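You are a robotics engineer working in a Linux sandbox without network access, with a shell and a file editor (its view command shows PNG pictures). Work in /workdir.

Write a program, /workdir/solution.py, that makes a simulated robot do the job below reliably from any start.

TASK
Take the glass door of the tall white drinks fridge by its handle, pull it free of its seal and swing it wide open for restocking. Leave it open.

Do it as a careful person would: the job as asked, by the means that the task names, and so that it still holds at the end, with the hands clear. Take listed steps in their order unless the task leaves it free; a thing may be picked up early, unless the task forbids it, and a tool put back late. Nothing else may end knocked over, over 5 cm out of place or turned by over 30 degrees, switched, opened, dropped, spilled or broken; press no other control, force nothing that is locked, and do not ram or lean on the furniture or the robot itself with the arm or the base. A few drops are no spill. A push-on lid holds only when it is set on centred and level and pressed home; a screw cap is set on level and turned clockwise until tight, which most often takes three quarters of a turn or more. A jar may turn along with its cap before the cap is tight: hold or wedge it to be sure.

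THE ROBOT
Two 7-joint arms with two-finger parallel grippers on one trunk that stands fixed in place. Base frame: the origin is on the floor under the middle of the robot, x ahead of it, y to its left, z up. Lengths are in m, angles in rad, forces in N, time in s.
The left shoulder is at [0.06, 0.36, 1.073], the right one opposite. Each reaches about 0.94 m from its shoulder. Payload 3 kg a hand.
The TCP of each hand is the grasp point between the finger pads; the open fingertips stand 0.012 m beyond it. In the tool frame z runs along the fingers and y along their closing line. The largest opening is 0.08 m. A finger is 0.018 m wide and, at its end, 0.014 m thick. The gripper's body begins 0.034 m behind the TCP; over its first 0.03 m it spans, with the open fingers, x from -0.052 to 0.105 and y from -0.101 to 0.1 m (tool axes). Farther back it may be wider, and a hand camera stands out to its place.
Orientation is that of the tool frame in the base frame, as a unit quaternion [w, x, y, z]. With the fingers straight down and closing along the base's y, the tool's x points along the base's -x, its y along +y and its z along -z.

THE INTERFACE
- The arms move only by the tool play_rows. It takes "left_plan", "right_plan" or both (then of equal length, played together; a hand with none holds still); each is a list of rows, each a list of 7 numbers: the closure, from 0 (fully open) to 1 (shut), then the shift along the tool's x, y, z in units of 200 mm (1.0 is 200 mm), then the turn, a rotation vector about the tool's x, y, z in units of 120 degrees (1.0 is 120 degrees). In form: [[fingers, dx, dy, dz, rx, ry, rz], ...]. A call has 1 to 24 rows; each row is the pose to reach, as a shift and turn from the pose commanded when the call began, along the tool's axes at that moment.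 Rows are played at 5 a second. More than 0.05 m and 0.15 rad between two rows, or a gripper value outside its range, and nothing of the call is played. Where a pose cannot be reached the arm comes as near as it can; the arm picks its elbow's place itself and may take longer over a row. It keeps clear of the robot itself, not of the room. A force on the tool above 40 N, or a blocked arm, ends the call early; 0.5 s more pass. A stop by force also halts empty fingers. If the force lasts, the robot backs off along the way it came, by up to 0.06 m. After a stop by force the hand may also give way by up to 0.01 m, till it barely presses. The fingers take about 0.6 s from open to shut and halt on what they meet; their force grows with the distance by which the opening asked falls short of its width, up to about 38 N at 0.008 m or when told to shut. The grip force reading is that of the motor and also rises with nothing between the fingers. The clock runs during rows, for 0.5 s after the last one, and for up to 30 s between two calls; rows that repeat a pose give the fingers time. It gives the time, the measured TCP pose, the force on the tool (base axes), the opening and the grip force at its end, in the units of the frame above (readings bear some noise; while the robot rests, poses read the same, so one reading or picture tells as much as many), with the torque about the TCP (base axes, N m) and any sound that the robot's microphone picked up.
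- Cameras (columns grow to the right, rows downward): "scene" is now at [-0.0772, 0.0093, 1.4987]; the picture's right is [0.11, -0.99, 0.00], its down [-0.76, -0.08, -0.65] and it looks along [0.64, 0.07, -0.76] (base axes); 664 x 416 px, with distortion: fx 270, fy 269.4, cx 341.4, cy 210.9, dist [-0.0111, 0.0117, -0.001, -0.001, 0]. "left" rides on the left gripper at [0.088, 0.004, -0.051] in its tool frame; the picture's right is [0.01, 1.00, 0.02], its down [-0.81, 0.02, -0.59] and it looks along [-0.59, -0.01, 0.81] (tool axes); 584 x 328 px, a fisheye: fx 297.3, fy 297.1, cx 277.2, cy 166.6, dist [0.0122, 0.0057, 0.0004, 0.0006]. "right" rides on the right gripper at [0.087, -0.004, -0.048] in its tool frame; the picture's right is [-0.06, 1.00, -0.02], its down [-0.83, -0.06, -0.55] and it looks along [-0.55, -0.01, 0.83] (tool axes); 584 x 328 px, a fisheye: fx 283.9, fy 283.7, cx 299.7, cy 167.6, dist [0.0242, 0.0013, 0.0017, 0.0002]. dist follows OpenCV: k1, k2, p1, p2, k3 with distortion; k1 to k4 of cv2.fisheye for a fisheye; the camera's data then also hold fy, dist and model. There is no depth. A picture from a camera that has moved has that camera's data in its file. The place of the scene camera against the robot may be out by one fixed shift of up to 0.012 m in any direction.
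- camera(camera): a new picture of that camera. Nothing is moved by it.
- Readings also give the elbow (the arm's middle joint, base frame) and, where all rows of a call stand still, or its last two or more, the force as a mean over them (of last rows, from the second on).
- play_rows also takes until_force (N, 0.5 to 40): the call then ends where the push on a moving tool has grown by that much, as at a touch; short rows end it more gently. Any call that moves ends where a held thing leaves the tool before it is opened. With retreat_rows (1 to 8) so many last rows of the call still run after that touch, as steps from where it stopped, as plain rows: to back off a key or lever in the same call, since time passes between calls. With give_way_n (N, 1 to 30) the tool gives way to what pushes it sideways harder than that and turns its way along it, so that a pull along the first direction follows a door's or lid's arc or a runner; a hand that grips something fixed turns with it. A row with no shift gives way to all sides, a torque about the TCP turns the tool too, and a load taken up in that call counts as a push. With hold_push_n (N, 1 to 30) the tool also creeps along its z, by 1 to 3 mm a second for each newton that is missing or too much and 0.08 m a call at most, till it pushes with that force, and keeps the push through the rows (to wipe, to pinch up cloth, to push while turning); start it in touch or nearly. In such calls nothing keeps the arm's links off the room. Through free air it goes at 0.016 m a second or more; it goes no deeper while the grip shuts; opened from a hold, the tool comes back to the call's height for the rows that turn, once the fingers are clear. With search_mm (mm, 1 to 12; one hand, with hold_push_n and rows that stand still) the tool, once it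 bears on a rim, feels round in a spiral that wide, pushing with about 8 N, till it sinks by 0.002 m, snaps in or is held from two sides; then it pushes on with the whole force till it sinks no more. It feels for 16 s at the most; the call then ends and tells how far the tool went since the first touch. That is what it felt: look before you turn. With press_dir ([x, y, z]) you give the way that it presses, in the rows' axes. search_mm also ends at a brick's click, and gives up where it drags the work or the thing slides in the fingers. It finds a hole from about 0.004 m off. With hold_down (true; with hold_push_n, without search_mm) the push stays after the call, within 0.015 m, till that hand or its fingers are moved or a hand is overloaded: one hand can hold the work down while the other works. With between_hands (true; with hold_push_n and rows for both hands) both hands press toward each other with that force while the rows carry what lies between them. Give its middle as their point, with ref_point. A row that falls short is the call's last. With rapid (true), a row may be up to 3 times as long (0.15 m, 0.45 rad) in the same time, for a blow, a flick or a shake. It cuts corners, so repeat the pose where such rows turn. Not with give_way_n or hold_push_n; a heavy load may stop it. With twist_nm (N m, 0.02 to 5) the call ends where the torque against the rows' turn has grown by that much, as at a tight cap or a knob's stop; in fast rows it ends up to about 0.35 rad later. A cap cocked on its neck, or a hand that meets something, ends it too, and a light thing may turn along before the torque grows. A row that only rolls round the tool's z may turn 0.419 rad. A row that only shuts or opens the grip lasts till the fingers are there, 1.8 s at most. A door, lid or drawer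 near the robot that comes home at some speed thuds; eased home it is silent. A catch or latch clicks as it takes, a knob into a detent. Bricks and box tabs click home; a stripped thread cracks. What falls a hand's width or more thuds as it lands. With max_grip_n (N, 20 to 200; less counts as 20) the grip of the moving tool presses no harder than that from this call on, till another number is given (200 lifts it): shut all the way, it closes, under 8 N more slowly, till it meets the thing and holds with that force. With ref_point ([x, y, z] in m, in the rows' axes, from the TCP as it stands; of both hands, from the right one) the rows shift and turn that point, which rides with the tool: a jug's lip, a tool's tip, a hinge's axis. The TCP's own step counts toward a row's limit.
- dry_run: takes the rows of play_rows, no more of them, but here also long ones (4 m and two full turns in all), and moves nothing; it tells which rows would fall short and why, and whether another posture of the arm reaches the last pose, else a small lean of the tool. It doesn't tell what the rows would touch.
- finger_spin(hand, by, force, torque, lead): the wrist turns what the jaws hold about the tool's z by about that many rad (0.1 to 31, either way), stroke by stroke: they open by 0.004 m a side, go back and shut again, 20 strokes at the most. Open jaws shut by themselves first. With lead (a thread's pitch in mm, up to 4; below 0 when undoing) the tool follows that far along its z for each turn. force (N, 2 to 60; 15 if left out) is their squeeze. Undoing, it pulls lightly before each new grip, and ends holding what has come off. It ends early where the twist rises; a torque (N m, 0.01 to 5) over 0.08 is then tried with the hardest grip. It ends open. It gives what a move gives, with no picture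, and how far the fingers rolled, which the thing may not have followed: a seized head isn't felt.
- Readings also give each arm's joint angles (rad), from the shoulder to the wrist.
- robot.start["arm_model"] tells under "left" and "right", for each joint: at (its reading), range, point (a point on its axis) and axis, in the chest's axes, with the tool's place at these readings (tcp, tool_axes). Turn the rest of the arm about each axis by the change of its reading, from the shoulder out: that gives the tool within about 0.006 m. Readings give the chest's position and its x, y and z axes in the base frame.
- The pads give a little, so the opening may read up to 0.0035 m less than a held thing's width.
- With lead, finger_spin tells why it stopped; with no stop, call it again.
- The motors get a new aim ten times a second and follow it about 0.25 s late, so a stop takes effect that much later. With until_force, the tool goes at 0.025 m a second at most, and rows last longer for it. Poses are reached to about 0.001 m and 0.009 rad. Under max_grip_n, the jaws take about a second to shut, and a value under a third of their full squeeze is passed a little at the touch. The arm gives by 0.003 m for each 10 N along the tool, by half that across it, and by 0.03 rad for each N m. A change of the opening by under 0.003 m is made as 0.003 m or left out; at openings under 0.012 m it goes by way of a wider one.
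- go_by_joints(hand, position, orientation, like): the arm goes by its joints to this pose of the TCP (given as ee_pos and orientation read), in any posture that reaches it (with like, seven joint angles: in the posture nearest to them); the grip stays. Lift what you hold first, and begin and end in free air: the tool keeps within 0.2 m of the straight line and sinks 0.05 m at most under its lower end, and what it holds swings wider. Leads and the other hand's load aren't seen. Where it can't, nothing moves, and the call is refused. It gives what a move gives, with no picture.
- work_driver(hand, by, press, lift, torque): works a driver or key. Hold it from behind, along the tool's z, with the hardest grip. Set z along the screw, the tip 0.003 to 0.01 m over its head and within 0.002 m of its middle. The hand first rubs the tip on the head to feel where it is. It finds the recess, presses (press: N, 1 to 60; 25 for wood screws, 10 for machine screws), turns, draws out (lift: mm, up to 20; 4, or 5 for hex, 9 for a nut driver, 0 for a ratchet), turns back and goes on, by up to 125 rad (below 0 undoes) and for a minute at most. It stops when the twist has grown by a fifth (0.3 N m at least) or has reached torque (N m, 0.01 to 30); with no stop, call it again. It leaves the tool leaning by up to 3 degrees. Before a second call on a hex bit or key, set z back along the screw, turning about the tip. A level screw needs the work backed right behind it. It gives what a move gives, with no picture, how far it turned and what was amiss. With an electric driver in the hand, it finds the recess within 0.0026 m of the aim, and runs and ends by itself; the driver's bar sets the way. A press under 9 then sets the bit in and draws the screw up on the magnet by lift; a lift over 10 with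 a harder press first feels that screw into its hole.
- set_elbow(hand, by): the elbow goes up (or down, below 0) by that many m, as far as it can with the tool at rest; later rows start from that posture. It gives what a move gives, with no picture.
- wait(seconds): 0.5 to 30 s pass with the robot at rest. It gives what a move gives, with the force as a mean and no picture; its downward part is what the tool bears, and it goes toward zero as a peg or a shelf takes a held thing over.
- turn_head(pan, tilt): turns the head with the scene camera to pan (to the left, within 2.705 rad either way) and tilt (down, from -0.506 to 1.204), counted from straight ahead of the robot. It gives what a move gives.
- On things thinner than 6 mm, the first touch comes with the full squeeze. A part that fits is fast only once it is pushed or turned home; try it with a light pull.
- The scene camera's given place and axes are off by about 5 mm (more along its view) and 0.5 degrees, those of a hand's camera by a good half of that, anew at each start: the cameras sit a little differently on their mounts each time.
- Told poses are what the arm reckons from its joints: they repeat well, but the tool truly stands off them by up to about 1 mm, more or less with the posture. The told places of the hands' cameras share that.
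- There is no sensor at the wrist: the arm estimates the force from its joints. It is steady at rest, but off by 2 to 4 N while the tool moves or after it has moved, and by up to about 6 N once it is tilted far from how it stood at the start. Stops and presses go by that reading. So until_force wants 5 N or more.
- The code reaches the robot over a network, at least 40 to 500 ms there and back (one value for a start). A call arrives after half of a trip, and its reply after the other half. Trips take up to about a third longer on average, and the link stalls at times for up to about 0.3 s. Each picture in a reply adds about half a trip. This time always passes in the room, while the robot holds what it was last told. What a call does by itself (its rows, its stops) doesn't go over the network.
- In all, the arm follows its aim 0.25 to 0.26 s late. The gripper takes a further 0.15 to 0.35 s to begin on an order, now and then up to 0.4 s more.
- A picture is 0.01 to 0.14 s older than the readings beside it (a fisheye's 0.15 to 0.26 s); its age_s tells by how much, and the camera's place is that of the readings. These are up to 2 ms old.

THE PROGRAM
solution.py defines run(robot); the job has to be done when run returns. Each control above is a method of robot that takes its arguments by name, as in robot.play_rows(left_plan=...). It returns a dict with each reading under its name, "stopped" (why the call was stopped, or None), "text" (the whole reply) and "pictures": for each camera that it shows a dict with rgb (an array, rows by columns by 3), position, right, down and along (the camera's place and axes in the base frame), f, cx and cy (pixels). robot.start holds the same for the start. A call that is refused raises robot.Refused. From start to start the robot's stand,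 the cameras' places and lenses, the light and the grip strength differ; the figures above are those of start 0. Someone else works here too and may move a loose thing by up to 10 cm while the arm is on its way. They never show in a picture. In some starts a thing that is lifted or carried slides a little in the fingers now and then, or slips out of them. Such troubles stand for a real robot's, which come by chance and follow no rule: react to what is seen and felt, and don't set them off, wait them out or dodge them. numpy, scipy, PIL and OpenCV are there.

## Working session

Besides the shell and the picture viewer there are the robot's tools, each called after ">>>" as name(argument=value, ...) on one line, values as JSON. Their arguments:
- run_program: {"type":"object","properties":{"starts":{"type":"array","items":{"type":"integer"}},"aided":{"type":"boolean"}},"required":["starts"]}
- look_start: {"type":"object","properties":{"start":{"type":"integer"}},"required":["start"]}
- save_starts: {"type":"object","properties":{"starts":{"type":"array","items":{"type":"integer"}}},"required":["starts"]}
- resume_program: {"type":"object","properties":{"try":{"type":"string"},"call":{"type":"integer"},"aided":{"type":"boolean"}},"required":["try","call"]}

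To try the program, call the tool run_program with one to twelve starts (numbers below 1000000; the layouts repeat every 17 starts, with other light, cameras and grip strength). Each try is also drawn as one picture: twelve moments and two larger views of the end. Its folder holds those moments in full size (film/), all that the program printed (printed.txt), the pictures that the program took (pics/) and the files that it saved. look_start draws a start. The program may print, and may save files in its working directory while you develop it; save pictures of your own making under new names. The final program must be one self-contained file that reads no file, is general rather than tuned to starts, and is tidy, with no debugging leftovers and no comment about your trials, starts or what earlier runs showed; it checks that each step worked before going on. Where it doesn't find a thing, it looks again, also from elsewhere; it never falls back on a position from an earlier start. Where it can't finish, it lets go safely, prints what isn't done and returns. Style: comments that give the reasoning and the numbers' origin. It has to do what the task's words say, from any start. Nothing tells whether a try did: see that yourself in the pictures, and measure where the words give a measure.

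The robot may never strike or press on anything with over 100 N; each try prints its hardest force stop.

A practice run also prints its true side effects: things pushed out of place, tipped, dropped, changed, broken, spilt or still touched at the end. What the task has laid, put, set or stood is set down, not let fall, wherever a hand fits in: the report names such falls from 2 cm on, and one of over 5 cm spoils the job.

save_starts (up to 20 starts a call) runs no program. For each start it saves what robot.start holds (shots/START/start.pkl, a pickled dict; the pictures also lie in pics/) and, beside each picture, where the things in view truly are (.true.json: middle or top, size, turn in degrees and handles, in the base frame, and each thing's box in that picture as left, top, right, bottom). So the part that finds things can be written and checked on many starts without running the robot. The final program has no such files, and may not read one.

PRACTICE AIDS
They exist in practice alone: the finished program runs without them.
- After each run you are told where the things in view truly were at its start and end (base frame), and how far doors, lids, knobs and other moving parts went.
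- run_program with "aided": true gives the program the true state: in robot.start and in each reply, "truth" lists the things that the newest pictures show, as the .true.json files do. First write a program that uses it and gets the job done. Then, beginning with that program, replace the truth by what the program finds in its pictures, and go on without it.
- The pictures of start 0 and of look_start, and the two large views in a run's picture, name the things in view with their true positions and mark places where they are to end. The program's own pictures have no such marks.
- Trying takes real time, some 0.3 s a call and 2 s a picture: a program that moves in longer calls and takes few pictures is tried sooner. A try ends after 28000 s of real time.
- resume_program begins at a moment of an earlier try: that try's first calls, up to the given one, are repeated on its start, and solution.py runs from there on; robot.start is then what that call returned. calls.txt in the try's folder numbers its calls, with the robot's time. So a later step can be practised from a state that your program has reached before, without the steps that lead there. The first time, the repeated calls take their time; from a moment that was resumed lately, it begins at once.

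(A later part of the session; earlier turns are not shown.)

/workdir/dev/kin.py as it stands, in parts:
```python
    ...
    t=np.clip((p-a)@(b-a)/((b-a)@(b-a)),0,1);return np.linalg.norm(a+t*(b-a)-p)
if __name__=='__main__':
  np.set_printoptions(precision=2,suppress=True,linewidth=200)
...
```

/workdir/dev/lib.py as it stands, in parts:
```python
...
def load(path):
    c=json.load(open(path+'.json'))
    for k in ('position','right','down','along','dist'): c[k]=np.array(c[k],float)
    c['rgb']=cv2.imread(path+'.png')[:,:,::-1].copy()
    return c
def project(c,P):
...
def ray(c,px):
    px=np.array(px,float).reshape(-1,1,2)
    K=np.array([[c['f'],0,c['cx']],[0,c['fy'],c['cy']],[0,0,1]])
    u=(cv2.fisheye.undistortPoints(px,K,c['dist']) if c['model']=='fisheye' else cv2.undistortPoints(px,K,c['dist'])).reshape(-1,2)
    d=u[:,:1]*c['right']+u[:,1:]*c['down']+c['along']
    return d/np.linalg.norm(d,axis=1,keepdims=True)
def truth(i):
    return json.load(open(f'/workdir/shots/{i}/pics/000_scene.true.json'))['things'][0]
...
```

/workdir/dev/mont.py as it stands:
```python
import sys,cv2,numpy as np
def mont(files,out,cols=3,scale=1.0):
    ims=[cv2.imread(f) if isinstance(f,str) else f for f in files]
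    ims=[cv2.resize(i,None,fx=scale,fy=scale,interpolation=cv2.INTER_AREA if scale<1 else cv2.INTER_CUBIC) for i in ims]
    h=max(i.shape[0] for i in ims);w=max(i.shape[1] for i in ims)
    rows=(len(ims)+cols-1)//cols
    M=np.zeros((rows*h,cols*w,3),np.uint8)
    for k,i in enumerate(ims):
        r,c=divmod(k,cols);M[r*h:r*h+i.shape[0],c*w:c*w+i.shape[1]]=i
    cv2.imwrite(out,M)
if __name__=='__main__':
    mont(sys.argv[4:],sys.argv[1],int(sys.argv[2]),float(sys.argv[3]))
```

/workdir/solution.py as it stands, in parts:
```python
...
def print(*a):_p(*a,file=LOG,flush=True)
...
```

>>> run_program(starts=[2,3,4,5,6,7,8,9,10,12,13,16], aided=true)

```text
start 2: the program ran to its end; ended at 50 s after 28 calls; force stops 0; side effects: none; picture: runs/010_start2/film.png
truly, at the start (base frame, m): drinks fridge door middle [0.626, -0.248, 0.909], turned to 0.0 degrees (shut 0.0, open 105.0); herbal drink bottle middle [0.608, -0.431, 0.933], turned 160.0 degrees; herbal drink bottle middle [0.708, -0.318, 0.933], turned -137.0 degrees; herbal drink bottle middle [0.641, -0.465, 1.173], turned -110.0 degrees; herbal drink bottle middle [0.764, -0.351, 0.933], turned -141.0 degrees; herbal drink bottle middle [0.845, -0.224, 1.173], turned -167.0 degrees; herbal drink bottle middle [0.825, -0.272, 0.933], turned -125.0 degrees; herbal drink bottle middle [0.761, -0.434, 0.933], turned -81.0 degrees
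truly, at the end (base frame, m): drinks fridge door middle [0.321, -0.17, 0.909], turned to 75.4 degrees (shut 0.0, open 105.0)
truly, parts that move: drinks fridge door turns from 0 (shut) to 105 (open) degrees: 0 at the start, 0 to 75.4 on the way, 75.4 at the end

start 3: the program ran to its end; ended at 47 s after 28 calls; force stops 0; side effects: none; picture: runs/010_start3/film.png
truly, at the start (base frame, m): drinks fridge door middle [0.672, -0.151, 0.909], turned to 0.0 degrees (shut 0.0, open 105.0); herbal drink bottle middle [0.753, -0.263, 1.173], turned -110.0 degrees; herbal drink bottle middle [0.713, -0.365, 1.173], turned -172.0 degrees; herbal drink bottle middle [0.812, -0.186, 1.173], turned -141.0 degrees; herbal drink bottle middle [0.664, -0.325, 0.933], turned -179.0 degrees; herbal drink bottle middle [0.76, -0.25, 0.933], turned -145.0 degrees; herbal drink bottle middle [0.8, -0.207, 0.933], turned -110.0 degrees; herbal drink bottle middle [0.918, -0.154, 1.173], turned 160.0 degrees; herbal drink bottle middle [0.791, -0.457, 1.173], turned -146.0 degrees; herbal drink bottle middle [0.847, -0.291, 0.933], turned -144.0 degrees; herbal drink bottle middle [0.893, -0.12, 0.933], turned -124.0 degrees; herbal drink bottle middle [0.94, -0.282, 1.173], turned -170.0 degrees
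truly, at the end (base frame, m): drinks fridge door middle [0.352, -0.112, 0.909], turned to 77.5 degrees (shut 0.0, open 105.0)
truly, parts that move: drinks fridge door turns from 0 (shut) to 105 (open) degrees: 0 at the start, 0 to 77.5 on the way, 77.5 at the end

start 4: the program ran to its end; ended at 47 s after 28 calls; force stops 0; side effects: none; picture: runs/010_start4/film.png
truly, at the start (base frame, m): drinks fridge door middle [0.692, -0.201, 0.906], turned to 0.0 degrees (shut 0.0, open 105.0); herbal drink bottle middle [0.702, -0.335, 1.17], turned -157.0 degrees; herbal drink bottle middle [0.842, -0.228, 1.17], turned -157.0 degrees; herbal drink bottle middle [0.809, -0.31, 1.17], turned -156.0 degrees; herbal drink bottle middle [0.909, -0.178, 1.17], turned 156.0 degrees; herbal drink bottle middle [0.714, -0.326, 0.93], turned -114.0 degrees; herbal drink bottle middle [0.772, -0.308, 0.93], turned -150.0 degrees; herbal drink bottle middle [0.788, -0.454, 1.17], turned -155.0 degrees; herbal drink bottle middle [0.903, -0.195, 0.93], turned -130.0 degrees; herbal drink bottle middle [0.877, -0.283, 0.93], turned -135.0 degrees; herbal drink bottle middle [0.889, -0.425, 1.17], turned -158.0 degrees; herbal drink bottle middle [0.949, -0.355, 1.17], turned -175.0 degrees; herbal drink bottle middle [0.785, -0.516, 1.17], turned -151.0 degrees; herbal drink bottle middle [0.987, -0.31, 1.17], turned -98.0 degrees
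truly, at the end (base frame, m): drinks fridge door middle [0.354, -0.148, 0.906], turned to 83.3 degrees (shut 0.0, open 105.0)
truly, parts that move: drinks fridge door turns from 0 (shut) to 105 (open) degrees: 0 at the start, 0 to 83.3 on the way, 83.3 at the end

start 5: the program ran to its end; ended at 52 s after 28 calls; force stops 0; side effects: none; picture: runs/010_start5/film.png
truly, at the start (base frame, m): drinks fridge door middle [0.643, -0.217, 0.924], turned to 0.0 degrees (shut 0.0, open 105.0); herbal drink bottle middle [0.658, -0.36, 1.188], turned -154.0 degrees; herbal drink bottle middle [0.731, -0.284, 1.188], turned -136.0 degrees; herbal drink bottle middle [0.794, -0.217, 1.188], turned -131.0 degrees; herbal drink bottle middle [0.723, -0.283, 0.948], turned -106.0 degrees; herbal drink bottle middle [0.661, -0.381, 0.948], turned -173.0 degrees; herbal drink bottle middle [0.777, -0.436, 1.188], turned -55.0 degrees; herbal drink bottle middle [0.794, -0.313, 0.948], turned -164.0 degrees; herbal drink bottle middle [0.875, -0.227, 1.188], turned -136.0 degrees
truly, at the end (base frame, m): drinks fridge door middle [0.333, -0.154, 0.924], turned to 75.8 degrees (shut 0.0, open 105.0)
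truly, parts that move: drinks fridge door turns from 0 (shut) to 105 (open) degrees: 0 at the start, 0 to 75.8 on the way, 75.8 at the end

start 6: the program ran to its end; ended at 49 s after 28 calls; force stops 0; side effects: none; picture: runs/010_start6/film.png
truly, at the start (base frame, m): drinks fridge door middle [0.663, -0.157, 0.923], turned to 0.0 degrees (shut 0.0, open 105.0); herbal drink bottle middle [0.656, -0.337, 1.187], turned -133.0 degrees; herbal drink bottle middle [0.805, -0.21, 1.187], turned -106.0 degrees; herbal drink bottle middle [0.777, -0.313, 1.187], turned 171.0 degrees; herbal drink bottle middle [0.727, -0.246, 0.947], turned -174.0 degrees; herbal drink bottle middle [0.672, -0.361, 0.947], turned -102.0 degrees; herbal drink bottle middle [0.772, -0.402, 1.187], turned -149.0 degrees; herbal drink bottle middle [0.81, -0.236, 0.947], turned -98.0 degrees; herbal drink bottle middle [0.897, -0.147, 1.187], turned -137.0 degrees; herbal drink bottle middle [0.777, -0.464, 1.187], turned -147.0 degrees; herbal drink bottle middle [0.884, -0.152, 0.947], turned -148.0 degrees
truly, at the end (base frame, m): drinks fridge door middle [0.347, -0.111, 0.923], turned to 76.6 degrees (shut 0.0, open 105.0)
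truly, parts that move: drinks fridge door turns from 0 (shut) to 105 (open) degrees: 0 at the start, 0 to 76.6 on the way, 76.6 at the end

start 7: the program ran to its end; ended at 55 s after 28 calls; force stops 0; side effects: none; picture: runs/010_start7/film.png
truly, at the start (base frame, m): drinks fridge door middle [0.731, -0.13, 0.92], turned to 0.0 degrees (shut 0.0, open 105.0); herbal drink bottle middle [0.807, -0.218, 1.184], turned 162.0 degrees; herbal drink bottle middle [0.777, -0.292, 1.184], turned -126.0 degrees; herbal drink bottle middle [0.862, -0.147, 1.184], turned -176.0 degrees; herbal drink bottle middle [0.798, -0.23, 0.944], turned -155.0 degrees; herbal drink bottle middle [0.837, -0.36, 1.184], turned -107.0 degrees
truly, at the end (base frame, m): drinks fridge door middle [0.38, -0.123, 0.92], turned to 85.8 degrees (shut 0.0, open 105.0)
truly, parts that move: drinks fridge door turns from 0 (shut) to 105 (open) degrees: 0 at the start, 0 to 85.8 on the way, 85.8 at the end

start 8: the program ran to its end; ended at 54 s after 28 calls; force stops 0; side effects: none; picture: runs/010_start8/film.png
truly, at the start (base frame, m): drinks fridge door middle [0.609, -0.255, 0.917], turned to 0.0 degrees (shut 0.0, open 105.0); herbal drink bottle middle [0.667, -0.38, 1.181], turned -117.0 degrees; herbal drink bottle middle [0.672, -0.352, 0.941], turned -121.0 degrees; herbal drink bottle middle [0.794, -0.254, 1.181], turned 151.0 degrees; herbal drink bottle middle [0.603, -0.43, 0.941], turned -153.0 degrees; herbal drink bottle middle [0.789, -0.34, 1.181], turned -152.0 degrees; herbal drink bottle middle [0.733, -0.429, 1.181], turned -167.0 degrees; herbal drink bottle middle [0.745, -0.364, 0.941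], turned -85.0 degrees; herbal drink bottle middle [0.824, -0.299, 0.941], turned 169.0 degrees
truly, at the end (base frame, m): drinks fridge door middle [0.311, -0.167, 0.917], turned to 74.0 degrees (shut 0.0, open 105.0); pink card middle [0.232, -1.26, 0.886], turned -35.0 degrees
truly, parts that move: drinks fridge door turns from 0 (shut) to 105 (open) degrees: 0 at the start, 0 to 74 on the way, 74 at the end

start 9: the program ran to its end; ended at 50 s after 28 calls; force stops 0; side effects: none; picture: runs/010_start9/film.png
truly, at the start (base frame, m): drinks fridge door middle [0.65, -0.201, 0.912], turned to 0.0 degrees (shut 0.0, open 105.0); herbal drink bottle middle [0.728, -0.285, 1.177], turned -114.0 degrees; herbal drink bottle middle [0.803, -0.215, 1.177], turned -136.0 degrees; herbal drink bottle middle [0.671, -0.378, 1.177], turned -166.0 degrees; herbal drink bottle middle [0.769, -0.245, 0.937], turned -147.0 degrees; herbal drink bottle middle [0.668, -0.398, 0.937], turned 179.0 degrees; herbal drink bottle middle [0.774, -0.331, 0.937], turned -115.0 degrees; herbal drink bottle middle [0.845, -0.263, 0.937], turned -112.0 degrees; herbal drink bottle middle [0.817, -0.363, 1.177], turned -119.0 degrees
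truly, at the end (base frame, m): drinks fridge door middle [0.337, -0.144, 0.912], turned to 76.1 degrees (shut 0.0, open 105.0)
truly, parts that move: drinks fridge door turns from 0 (shut) to 105 (open) degrees: 0 at the start, 0 to 76.1 on the way, 76.1 at the end

start 10: the program ran to its end; ended at 50 s after 28 calls; force stops 0; side effects: none; picture: runs/010_start10/film.png
truly, at the start (base frame, m): drinks fridge door middle [0.691, -0.284, 0.907], turned to 0.0 degrees (shut 0.0, open 105.0); herbal drink bottle middle [0.667, -0.447, 1.172], turned -132.0 degrees; herbal drink bottle middle [0.753, -0.373, 1.172], turned -147.0 degrees; herbal drink bottle middle [0.826, -0.314, 1.172], turned -109.0 degrees; herbal drink bottle middle [0.682, -0.427, 0.932], turned -119.0 degrees
truly, at the end (base frame, m): drinks fridge door middle [0.347, -0.212, 0.907], turned to 86.1 degrees (shut 0.0, open 105.0)
truly, parts that move: drinks fridge door turns from 0 (shut) to 105 (open) degrees: 0 at the start, 0 to 86.1 on the way, 86.1 at the end

start 12: the program ran to its end; ended at 49 s after 28 calls; force stops 0; side effects: none; picture: runs/010_start12/film.png
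truly, at the start (base frame, m): drinks fridge door middle [0.672, -0.12, 0.911], turned to 0.0 degrees (shut 0.0, open 105.0); herbal drink bottle middle [0.697, -0.321, 1.175], turned -107.0 degrees; herbal drink bottle middle [0.828, -0.119, 1.175], turned -178.0 degrees; herbal drink bottle middle [0.732, -0.197, 0.935], turned -114.0 degrees; herbal drink bottle middle [0.813, -0.275, 1.175], turned -158.0 degrees; herbal drink bottle middle [0.803, -0.167, 0.935], turned -106.0 degrees; herbal drink bottle middle [0.903, -0.133, 1.175], turned -150.0 degrees; herbal drink bottle middle [0.847, -0.096, 0.935], turned -172.0 degrees
truly, at the end (base frame, m): drinks fridge door middle [0.357, -0.096, 0.911], turned to 75.4 degrees (shut 0.0, open 105.0)
truly, parts that move: drinks fridge door turns from 0 (shut) to 105 (open) degrees: 0 at the start, 0 to 75.4 on the way, 75.4 at the end

start 13: the program ran to its end; ended at 49 s after 28 calls; force stops 0; side effects: none; picture: runs/010_start13/film.png
truly, at the start (base frame, m): drinks fridge door middle [0.7, -0.198, 0.921], turned to 0.0 degrees (shut 0.0, open 105.0); herbal drink bottle middle [0.71, -0.328, 1.185], turned -110.0 degrees; herbal drink bottle middle [0.791, -0.322, 1.185], turned -154.0 degrees; herbal drink bottle middle [0.75, -0.292, 0.945], turned -165.0 degrees; herbal drink bottle middle [0.864, -0.284, 1.185], turned 155.0 degrees; herbal drink bottle middle [0.823, -0.265, 0.945], turned -115.0 degrees; herbal drink bottle middle [0.752, -0.371, 0.945], turned -151.0 degrees; herbal drink bottle middle [0.808, -0.41, 1.185], turned -143.0 degrees; herbal drink bottle middle [0.904, -0.231, 0.945], turned -118.0 degrees; herbal drink bottle middle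 [0.837, -0.393, 0.945], turned -108.0 degrees; herbal drink bottle middle [0.793, -0.513, 1.185], turned -151.0 degrees; herbal drink bottle middle [0.791, -0.491, 0.945], turned -127.0 degrees; herbal drink bottle middle [0.837, -0.453, 0.945], turned -131.0 degrees
truly, at the end (base frame, m): drinks fridge door middle [0.356, -0.148, 0.921], turned to 84.8 degrees (shut 0.0, open 105.0)
truly, parts that move: drinks fridge door turns from 0 (shut) to 105 (open) degrees: 0 at the start, 0 to 84.8 on the way, 84.8 at the end

start 16: the program ran to its end; ended at 59 s after 28 calls; force stops 0; side effects: none; picture: runs/010_start16/film.png
truly, at the start (base frame, m): drinks fridge door middle [0.623, -0.228, 0.909], turned to 0.0 degrees (shut 0.0, open 105.0); herbal drink bottle middle [0.691, -0.336, 1.173], turned -152.0 degrees; herbal drink bottle middle [0.802, -0.196, 1.173], turned -148.0 degrees; herbal drink bottle middle [0.695, -0.302, 0.933], turned 179.0 degrees; herbal drink bottle middle [0.78, -0.217, 0.933], turned -144.0 degrees; herbal drink bottle middle [0.819, -0.309, 1.173], turned -100.0 degrees; herbal drink bottle middle [0.73, -0.412, 1.173], turned -166.0 degrees; herbal drink bottle middle [0.783, -0.341, 0.933], turned -86.0 degrees; herbal drink bottle middle [0.726, -0.409, 0.933], turned 165.0 degrees; herbal drink bottle middle [0.881, -0.38, 1.173], turned -175.0 degrees; herbal drink bottle middle [0.775, -0.487, 1.173], turned -82.0 degrees; herbal drink bottle middle [0.762, -0.482, 0.933], turned -131.0 degrees; herbal drink bottle middle [0.883, -0.369, 0.933], turned -173.0 degrees
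truly, at the end (base frame, m): drinks fridge door middle [0.322, -0.157, 0.909], turned to 73.9 degrees (shut 0.0, open 105.0)
truly, parts that move: drinks fridge door turns from 0 (shut) to 105 (open) degrees: 0 at the start, 0 to 73.9 on the way, 73.9 at the end
```

```bash
cd /workdir/dev; cat > data.py <<'E'
from lib import *
import glob,re,os
def sets():
    out=[]
    for d in sorted(glob.glob('/workdir/runs/009_*')+glob.glob('/workdir/runs/010_*')):
        t=json.load(open(d+'/truth.json'));P=np.array(t['pivot']);H=np.array(t['handles'][0])
        a=np.arctan2(*(H-P)[1::-1])-np.radians(5.2)
        log=open(d+('/log.txt' if os.path.exists(d+'/log.txt') else '/printed.txt')).read().splitlines()
        pl=[float(l.split()[-1]) for l in log if l.startswith('play')]
        S=[load(f[:-4]) for f in sorted(glob.glob(d+'/pics/*scene.png'))[1:]]
        Lf=[load(f[:-4]) for f in sorted(glob.glob(d+'/pics/*left.png'))[1:]]
        out.append(dict(name=d.split('/')[-1],P=P,H=H,a=a,scene=S,ang=np.radians([0,pl[6],pl[8],pl[-1]]),left=Lf))
    return out
def W(P,a,uvz):
    uvz=np.asarray(uvz,float);c,s=np.cos(a),np.sin(a)
    return P+uvz@np.array([[c,s,0],[-s,c,0],[0,0,1]])
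E
python3 -c "
from data import *
from mont import mont
ims=[];hs=[]
for s in sets():
    c=s['scene'][0]
    U,Z=np.meshgrid(np.arange(0.56,-0.04,-0.0015),np.arange(1.6,1.36,-0.0015))
    for k in (0,3):
        c=s['scene'][k]
        px=project(c,W(s['P'],s['a']+s['ang'][k],np.stack([U,0*U-0.01,Z],-1))).astype(np.float32)
        im=cv2.remap(c['rgb'],px[...,0],px[...,1],cv2.INTER_CUBIC);ims.append(im[:,:,::-1])
        if k==0:print(s['name'],c['f'],np.median(im[80:125,80:320].reshape(-1,3),0),np.median(im[48:62,80:320].reshape(-1,3),0))
    hs+=[c['rgb'][:,:,::-1] for c in s['left']]
mont(ims,'../pics/a.png',4);mont(hs[:15],'../pics/b.png',3,0.9)
"
```

```text
009_start1 340.7 [ 37.  67. 117.] [138. 140. 141.]
009_start11 262.9 [ 48.  69. 124.] [155. 148. 157.]
009_start15 264.7 [ 51.  73. 118.] [148. 141. 142.]
009_start51 291.2 [ 46.  68. 137.] [155. 149. 168.]
010_start10 352.8 [ 45.  68. 141.] [149. 149. 162.]
010_start12 348.3 [ 55.  68. 142.] [171. 153. 175.]
010_start13 268.0 [ 51.  82. 167.] [169. 173. 212.]
010_start16 319.0 [ 36.  66. 135.] [130. 141. 160.]
010_start2 276.4 [ 57.  77. 169.] [180. 175. 194.]
010_start3 340.7 [ 70.  91. 178.] [199. 200. 218.]
010_start4 285.5 [ 65.  85. 174.] [202. 192. 206.]
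010_start5 272.3 [ 58.  78. 149.] [180. 160. 190.]
010_start6 258.5 [ 49.  76. 148.] [168. 158. 173.]
010_start7 313.4 [ 58.  78. 149.] [186. 173. 185.]
010_start8 270.0 [ 44.  77. 131.] [160. 159. 169.]
010_start9 345.0 [ 55.  81. 171.] [178. 176. 210.]
```

View /workdir/pics/a.png

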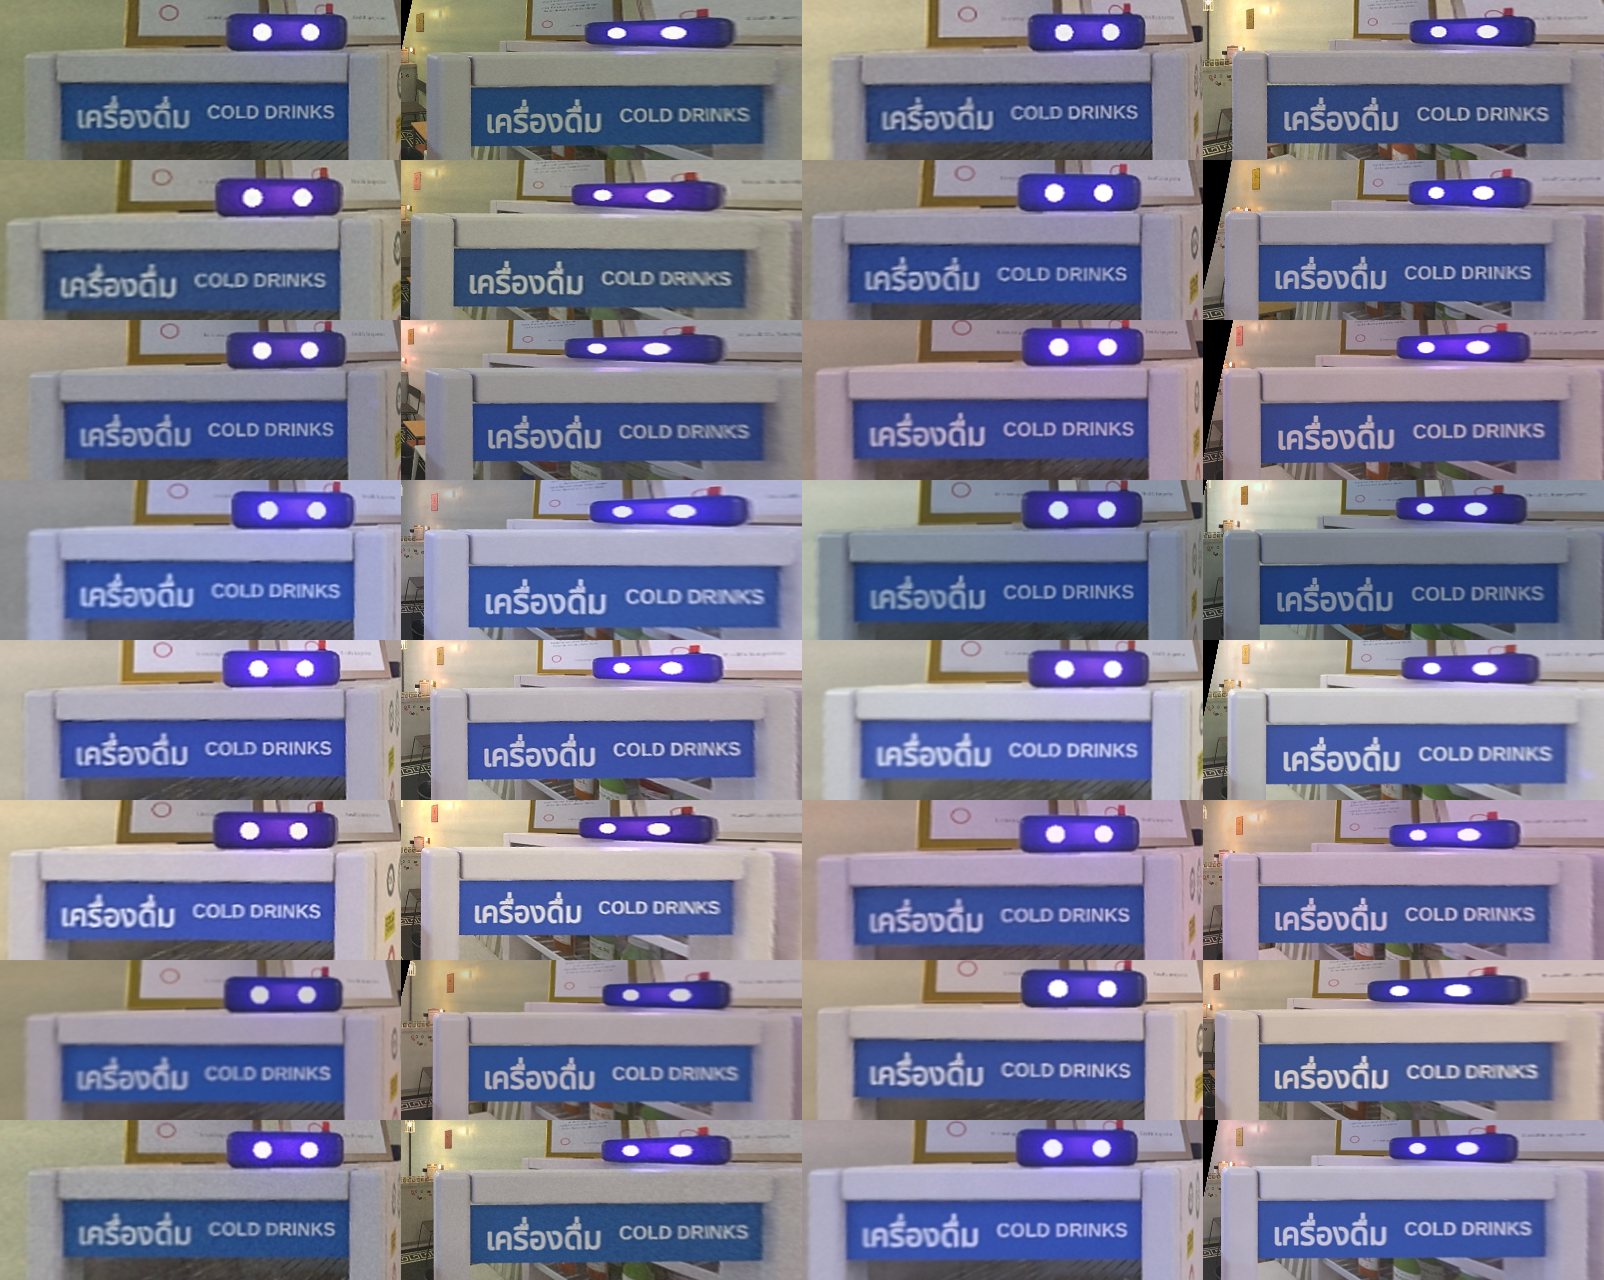

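View /workdir/pics/b.png

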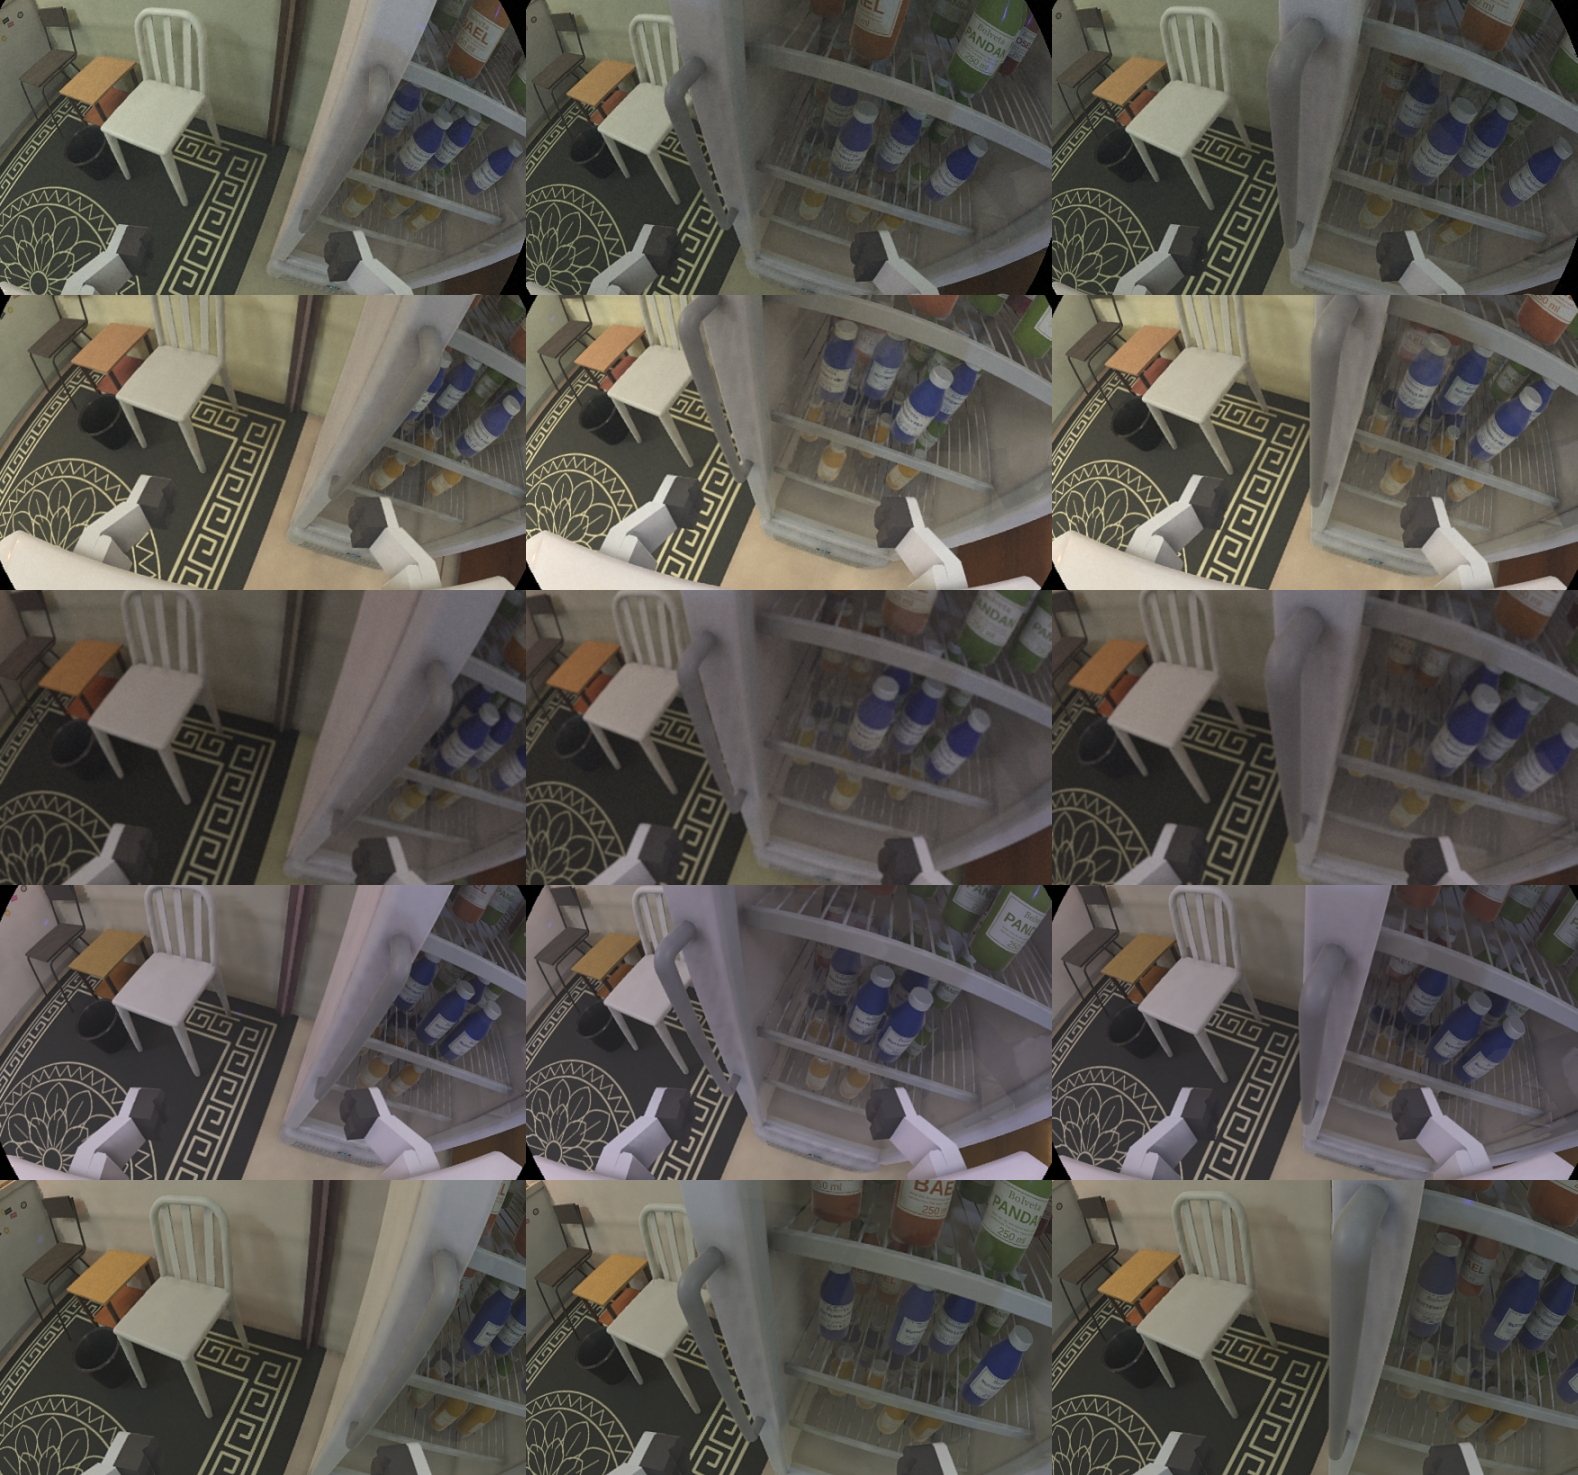

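```bash
cd /workdir/dev; cat > ban.py <<'E'
from data import *
from scipy.optimize import least_squares
from scipy.ndimage import map_coordinates, gaussian_filter1d
def edges(c):
    rgb=cv2.GaussianBlur(c['rgb'].astype(np.float32),(0,0),0.8)
    R,G,B=rgb.transpose(2,0,1)
    mask=((B>1.7*R)&(B>1.25*G)&(B>40)).astype(np.uint8)
    out=[]
    for ct in sorted(cv2.findContours(mask,cv2.RETR_EXTERNAL,cv2.CHAIN_APPROX_NONE)[0],key=cv2.contourArea,reverse=True)[:1]:
        q=cv2.approxPolyN(cv2.convexHull(ct).astype(np.float32),4).reshape(-1,2)
        q=q[np.argsort(q[:,0])];l=q[:2][np.argsort(q[:2,1])];r=q[2:][np.argsort(q[2:,1])]
        q=np.array([l[0],r[0],r[1],l[1]])
        for k in range(4):
            a,b=q[k],q[(k+1)%4];L=np.linalg.norm(b-a);t=(b-a)/L;n=np.array([t[1],-t[0]])
            base=a+np.arange(3,L-3)[:,None]*t;off=np.arange(-4,4.01,0.1)
            p=base[:,None]+off[None,:,None]*n
            v=map_coordinates(B-R,[p[...,1],p[...,0]],order=3,mode='nearest')
            g=-np.gradient(v,axis=1)
            out.append(base+off[g.argmax(1)][:,None]*n)
    return out
def resid(c,rays,P,a,m,rot=(0,0,0)):
    u0,u1,z0,z1,v=m
    Q=W(P,a,[[u1,v,z1],[u0,v,z1],[u0,v,z0],[u1,v,z0]])-c['position']
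    Q=Rot.from_rotvec(np.array(rot)@np.array([c['right'],c['down'],c['along']])).apply(Q)
    N=np.cross(Q,np.roll(Q,-1,0));N/=np.linalg.norm(N,axis=1,keepdims=True)
    return np.concatenate([r@n for r,n in zip(rays,N)])*c['f']
if __name__=='__main__':
    np.set_printoptions(precision=4,suppress=True,linewidth=200)
    S=sets()
    for s in S: s['rays']=[[ray(c,e) for e in edges(c)] for c in s['scene']]
    def f(x):
        o=[]
        for i,s in enumerate(S):
            e=x[6+6*i:12+6*i]
            for c,r,th in zip(s['scene'],s['rays'],s['ang']):
                o.append(resid(c,[k[::3] for k in r],s['P']+e[:3],s['a']+th+x[5],x[:5],e[3:]))
            o.append(e/[.006,.006,.006,.009,.009,.009]*0.3)
        return np.concatenate(o)
    x=least_squares(f,np.r_[0.04,0.47,1.39,1.475,-0.01,0,np.zeros(6*len(S))],loss='soft_l1',f_scale=0.4,max_nfev=15).x
    print(x[:6],np.degrees(x[5]),np.std(f(x)));E=x[6:].reshape(-1,6);print(E.std(0),abs(E).max(0))
    m=x[:5]
    for s in S:
        o=[]
        for c,r,th in zip(s['scene'],s['rays'],s['ang']):
            g=lambda y:np.r_[resid(c,r,y[:3],y[3],m,[y[4],0,y[5]]),y[4:]/0.009*0.5]
            y=least_squares(g,[0.5,-0.35,0,1.2,0,0],loss='soft_l1',f_scale=0.4).x
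            h=W(y[:3],y[3]-x[5],[0.495,0.045,0.96])-W(s['P'],s['a']+th,[0.495,0.045,0.96])
            o.append('%5.1f [%3.0f %3.0f %3.0f] %.2f'%(np.degrees(y[3]-x[5]-s['a']-th),*h*1000,np.median(abs(g(y)))))
        print(s['name'][4:].ljust(8),' | '.join(o))
E
python3 ban.py; python3 -c "
from lib import *
import glob
o=[]
for f in glob.glob('../shots/*/start.pkl'):
    d=pickle.load(open(f,'rb'))
    for h in ('left','right'):
        c=d['pictures'][h];o.append(np.r_[(c['position']-d[h+'_ee_pos'])*[-1,1,-1],np.degrees(np.arcsin(c['along'][:2])),c['f']])
o=np.array(o);print(o.min(0),o.max(0))"
```

```text
[ 0.0407  0.4698  1.3907  1.4754 -0.0046  0.0026] 0.1494412072380568 0.29024268738606107
[0.0075 0.007  0.0027 0.0036 0.0027 0.0025] [0.0125 0.0103 0.0054 0.0065 0.0057 0.0047]
start1     0.2 [  2  -5  -2] 0.08 |   0.0 [  2  -6  -3] 0.07 |  -0.7 [  1  -4 -17] 0.09 | -94.2 [414  79 281] 1.07
start11   -0.7 [  0  -9   1] 0.06 |  -0.9 [  0  -9  -1] 0.07 |  -2.0 [  6  -5  -8] 0.07 |  -0.9 [  4  -3   2] 0.09
start15   -0.6 [-10  13  -6] 0.07 |  -0.7 [-10  12  -7] 0.09 |  -0.7 [ -9  14 -12] 0.07 | -91.2 [411  61 289] 1.05
start51   -0.0 [ -0   9  -2] 0.06 |  -0.2 [ -1   9  -3] 0.07 |  -0.9 [ -0  11 -14] 0.08 |  -0.1 [  0  10  -2] 0.06
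start10   -0.4 [ 11 -12   4] 0.07 |  -0.3 [ 11 -11   5] 0.05 |  -1.7 [ 13  -9  -9] 0.07 |  -0.2 [ 10  -9   2] 0.08
start12   -0.2 [-12   3   6] 0.06 |  -0.0 [-11   4   7] 0.07 |  -0.9 [-10   5  -1] 0.08 |   0.0 [-12   3   4] 0.07
start13   -0.2 [-11  -8   1] 0.05 |  -0.3 [-10  -9  -0] 0.06 |  -1.1 [-10  -6 -11] 0.08 |  -0.2 [-10  -7   1] 0.07
start16   -0.1 [ -8   4   2] 0.06 |  -0.0 [ -8   4   3] 0.06 |  -1.2 [ -8   7 -14] 0.07 |  -0.4 [ -6   7   1] 0.10
start2    -0.1 [  8  -6   6] 0.06 |  -0.2 [  8  -6   6] 0.06 |  -1.7 [ 12  -4 -10] 0.08 |  -0.3 [ 10  -4   3] 0.08
start3    -0.1 [ -7  -3   3] 0.05 |  -0.3 [ -8  -3   1] 0.07 |  -1.3 [ -6  -0 -13] 0.08 |  -0.1 [ -6  -3   1] 0.09
start4     0.1 [ 12  11   2] 0.06 |   0.0 [ 11  11   1] 0.06 |  -1.0 [ 11  12 -17] 0.05 |   0.0 [ 14   8   2] 0.07
start5    -0.8 [  2   4  -3] 0.06 |  -0.7 [  2   4  -2] 0.07 |  -2.2 [  6   9 -16] 0.05 |  -0.7 [  2  11  -3] 0.08
start6    -0.4 [ 14  -6  -5] 0.06 |  -0.5 [ 15  -6  -6] 0.06 |  -2.6 [ 20  -1 -21] 0.06 |  -0.3 [ 16  -4  -4] 0.09
start7    -0.7 [ -5   5   1] 0.07 |  -0.7 [ -6   5   1] 0.07 |  -2.0 [ -3  10 -14] 0.07 | -99.0 [419  93 288] 0.83
start8     0.3 [  2  -8   1] 0.08 |   0.0 [  2  -8   0] 0.09 |  -0.9 [  5  -8  -8] 0.07 |  -0.0 [  4 -10  -1] 0.10
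start9     0.2 [ -3  12   6] 0.06 |   0.1 [ -3  12   6] 0.07 |  -1.0 [ -1  13  -2] 0.09 |   0.2 [ -3  10   6] 0.09
[ 8.34000000e-02 -7.30000000e-03 -5.36000000e-02  2.91239119e+01
 -3.73259488e+00  2.68400000e+02] [ 9.56000000e-02  5.40000000e-03 -4.73000000e-02  3.91534877e+01
  4.11737983e+00  3.11600000e+02]
```

```bash
cd /workdir/dev; cat > strip.py <<'E'
from data import *
from mont import mont
ims=[]
S=sets()
for k in range(3):
  for s in S[:16:2]:
    c=s['left'][k];d=s['H']-c['position'];az0=np.arctan2(d[1],d[0]);D=np.hypot(*d[:2])
    az=az0+np.linspace(0.5,-0.5,200);Z=s['H'][2]+np.linspace(0.2,-0.2,200)
    A,ZZ=np.meshgrid(az,Z)
    P=np.stack([c['position'][0]+D*np.cos(A),c['position'][1]+D*np.sin(A),ZZ],-1)
    px=project(c,P).astype(np.float32)
    im=cv2.remap(c['rgb'],px[...,0],px[...,1],cv2.INTER_CUBIC)[:,:,::-1].copy()
    im=np.clip(im*(130/np.median(im[40:160])),0,255).astype(np.uint8)
    g=cv2.GaussianBlur(np.log(im[40:160].astype(np.float32)+10),(0,0),1.0);g=np.gradient(g,axis=1)
    e=np.linalg.norm(g.reshape(6,20,200,3).mean(1),axis=-1);e=np.median(e,0)
    pl=np.full((90,200,3),255,np.uint8);cv2.polylines(pl,[np.c_[np.arange(200),89-np.sqrt(e)*300].astype(np.int32)],False,(0,0,0))
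    im=np.vstack([im,pl])
    for (u,v,r),col in [((0.495,0.045,0.009),(0,0,255)),((0.495,0.045,-0.009),(0,0,255)),((0.522,0,0),(0,200,0)),((0.47,0,0),(255,0,0)),((0.47,-0.045,0),(255,200,0)),((0.522,-0.047,0),(0,200,200))]:
        q=W(s['P'],s['a'],[u,v,0])-c['position'];a=np.arctan2(q[1],q[0])+r/np.hypot(*q[:2])
        x=int(round((0.5-(a-az0))*199));cv2.line(im,(x,185),(x,225),col)
    ims.append(im)
mont(ims,'../pics/a.png',8)
E
python3 strip.py
```

```text
(no output)
```

View /workdir/pics/a.png

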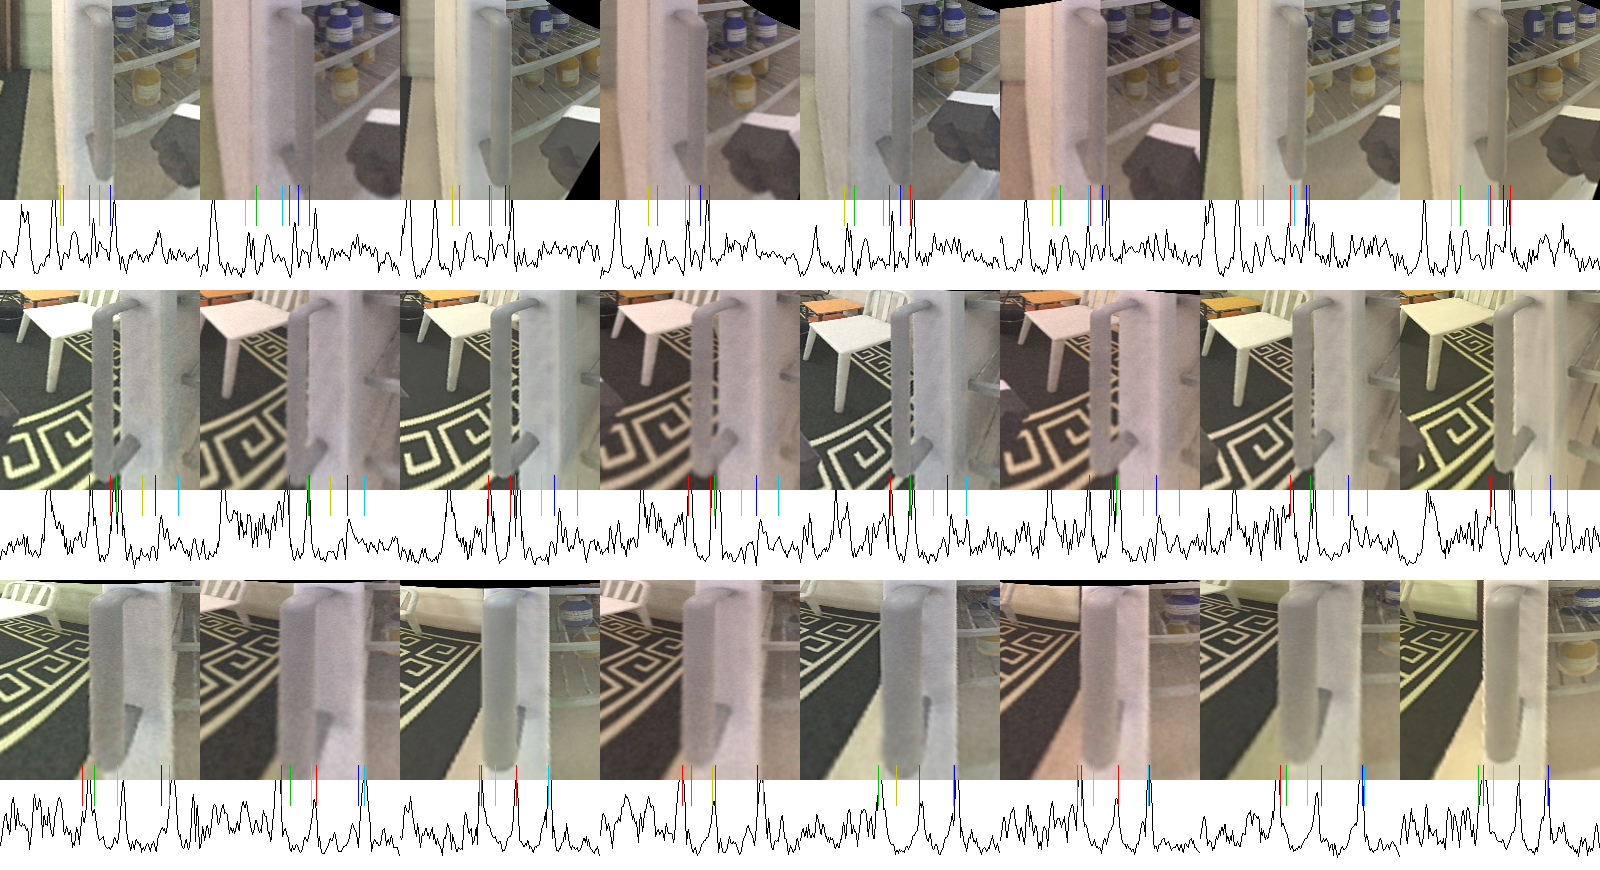

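```bash
cd /workdir/dev; cat > bar.py <<'E'
from data import *
import sys
def profile(c,H):
    d=H-c['position'];az0=np.arctan2(d[1],d[0]);D=np.hypot(*d[:2])
    az=np.linspace(-0.6,0.6,241);Z=H[2]+np.linspace(0.12,-0.12,120)
    A,ZZ=np.meshgrid(az+az0,Z)
    P=np.stack([c['position'][0]+D*np.cos(A),c['position'][1]+D*np.sin(A),ZZ],-1)
    px=project(c,P).astype(np.float32)
    im=cv2.remap(np.log(c['rgb'].astype(np.float32)+10),px[...,0],px[...,1],cv2.INTER_CUBIC,borderMode=cv2.BORDER_REPLICATE)
    g=np.gradient(cv2.GaussianBlur(im,(0,0),1.0),axis=1)
    e=np.median(np.linalg.norm(g.reshape(6,20,-1,3).mean(1),axis=-1),0)
    return az+az0,np.log(np.clip(e/np.median(e),0.5,CAP))
def fit(C,H,a,mode):
    g=np.arange(-0.045,0.0451,0.0005);X,Y=np.meshgrid(H[0]+g,H[1]+g)
    T=[];n=0
    for c in C:
        az,e=profile(c,H)
        def at(du,dv,r):
            dx=X+du*np.cos(a)-dv*np.sin(a)-c['position'][0];dy=Y+du*np.sin(a)+dv*np.cos(a)-c['position'][1]
            return np.interp(np.arctan2(dy,dx)+r/np.hypot(dx,dy),az,e)
        T+=[at(0,0,RAD),at(0,0,-RAD)];n+=2
        if mode&1:T+=[-(at(0,0,0)+at(0,0,0.004)+at(0,0,-0.004))/3]
        if mode&2:T+=[at(-0.026,-0.047,0)*0.5]
    sc=sum(T)/n;i=np.unravel_index(sc.argmax(),sc.shape)
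    far=np.hypot(X-X[i],Y-Y[i])>0.008
    return np.array([X[i],Y[i]]),sc[i],sc[far].max()
np.set_printoptions(precision=2,suppress=True,linewidth=200)
S=sets()
for CAP,RAD,mode,deg in [(6,0.009,0,0),(6,0.009,1,0),(6,0.009,3,0),(4,0.009,3,0),(10,0.009,3,0),(6,0.0093,3,0),(6,0.009,1,1),(6,0.009,3,1)]:
    rng=np.random.default_rng(0);o=[]
    for s in S:
      for k in range(3):
        C=[dict(c) for c in s['left']]
        if deg:
            for c in C:c['rgb']=np.clip(cv2.GaussianBlur(c['rgb'].astype(float),(0,0),1.2)*0.6+rng.normal(0,4,c['rgb'].shape),0,255).astype(np.uint8)
        p,b,b2=fit(C,s['H']+rng.uniform(-1,1,3)*[.025,.025,.01],s['a'],mode)
        e=p-s['H'][:2];a=s['a']+np.radians(18)
        o.append([1000*(e@[np.cos(a),np.sin(a)]),1000*(e@[-np.sin(a),np.cos(a)]),b,b2,b-b2])
    o=np.array(o);print(CAP,RAD,mode,deg,'mean',o.mean(0),'std',o.std(0)[:2],'min',o.min(0),'max',o.max(0))
E
time python3 bar.py
```

```text
6 0.009 0 0 mean [ 0.36 -0.52  1.6   1.2   0.4 ] std [1.67 2.5 ] min [-3.42 -4.24  1.41  1.    0.06] max [4.75 6.86 1.76 1.52 0.66]
6 0.009 1 0 mean [ 0.31 -0.79  1.72  1.25  0.47] std [1.7  2.52] min [-3.42 -5.06  1.38  1.04  0.05] max [4.75 5.91 1.95 1.46 0.88]
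6 0.009 3 0 mean [ 0.2  -0.85  1.99  1.3   0.69] std [1.76 2.63] min [-3.88 -5.11  1.68  1.1   0.26] max [4.75 5.91 2.32 1.53 1.09]
4 0.009 3 0 mean [ 0.12 -1.11  1.68  1.15  0.54] std [1.69 2.75] min [-3.88 -6.06  1.35  1.01  0.05] max [4.44 6.17 1.95 1.46 0.88]
10 0.009 3 0 mean [ 0.26 -0.76  2.27  1.48  0.79] std [1.67 2.55] min [-3.42 -4.65  1.83  1.3   0.25] max [4.75 6.35 2.63 1.74 1.25]
6 0.0093 3 0 mean [ 0.35 -0.74  1.96  1.32  0.64] std [1.67 2.63] min [-3.59 -4.85  1.62  1.15  0.24] max [4.47 6.35 2.32 1.63 1.04]
6 0.009 1 1 mean [-0.22  0.41  1.42  1.08  0.34] std [3.14 4.68] min [-12.91  -3.96   0.92   0.85   0.01] max [ 4.66 20.13  1.7   1.34  0.62]
6 0.009 3 1 mean [ 0.22 -0.45  1.6   1.09  0.51] std [1.67 2.51] min [-3.62 -5.48  0.98  0.88  0.09] max [4.41 6.17 2.   1.36 0.86]
real	0m11.113s
user	0m10.045s
sys	0m1.251s
```

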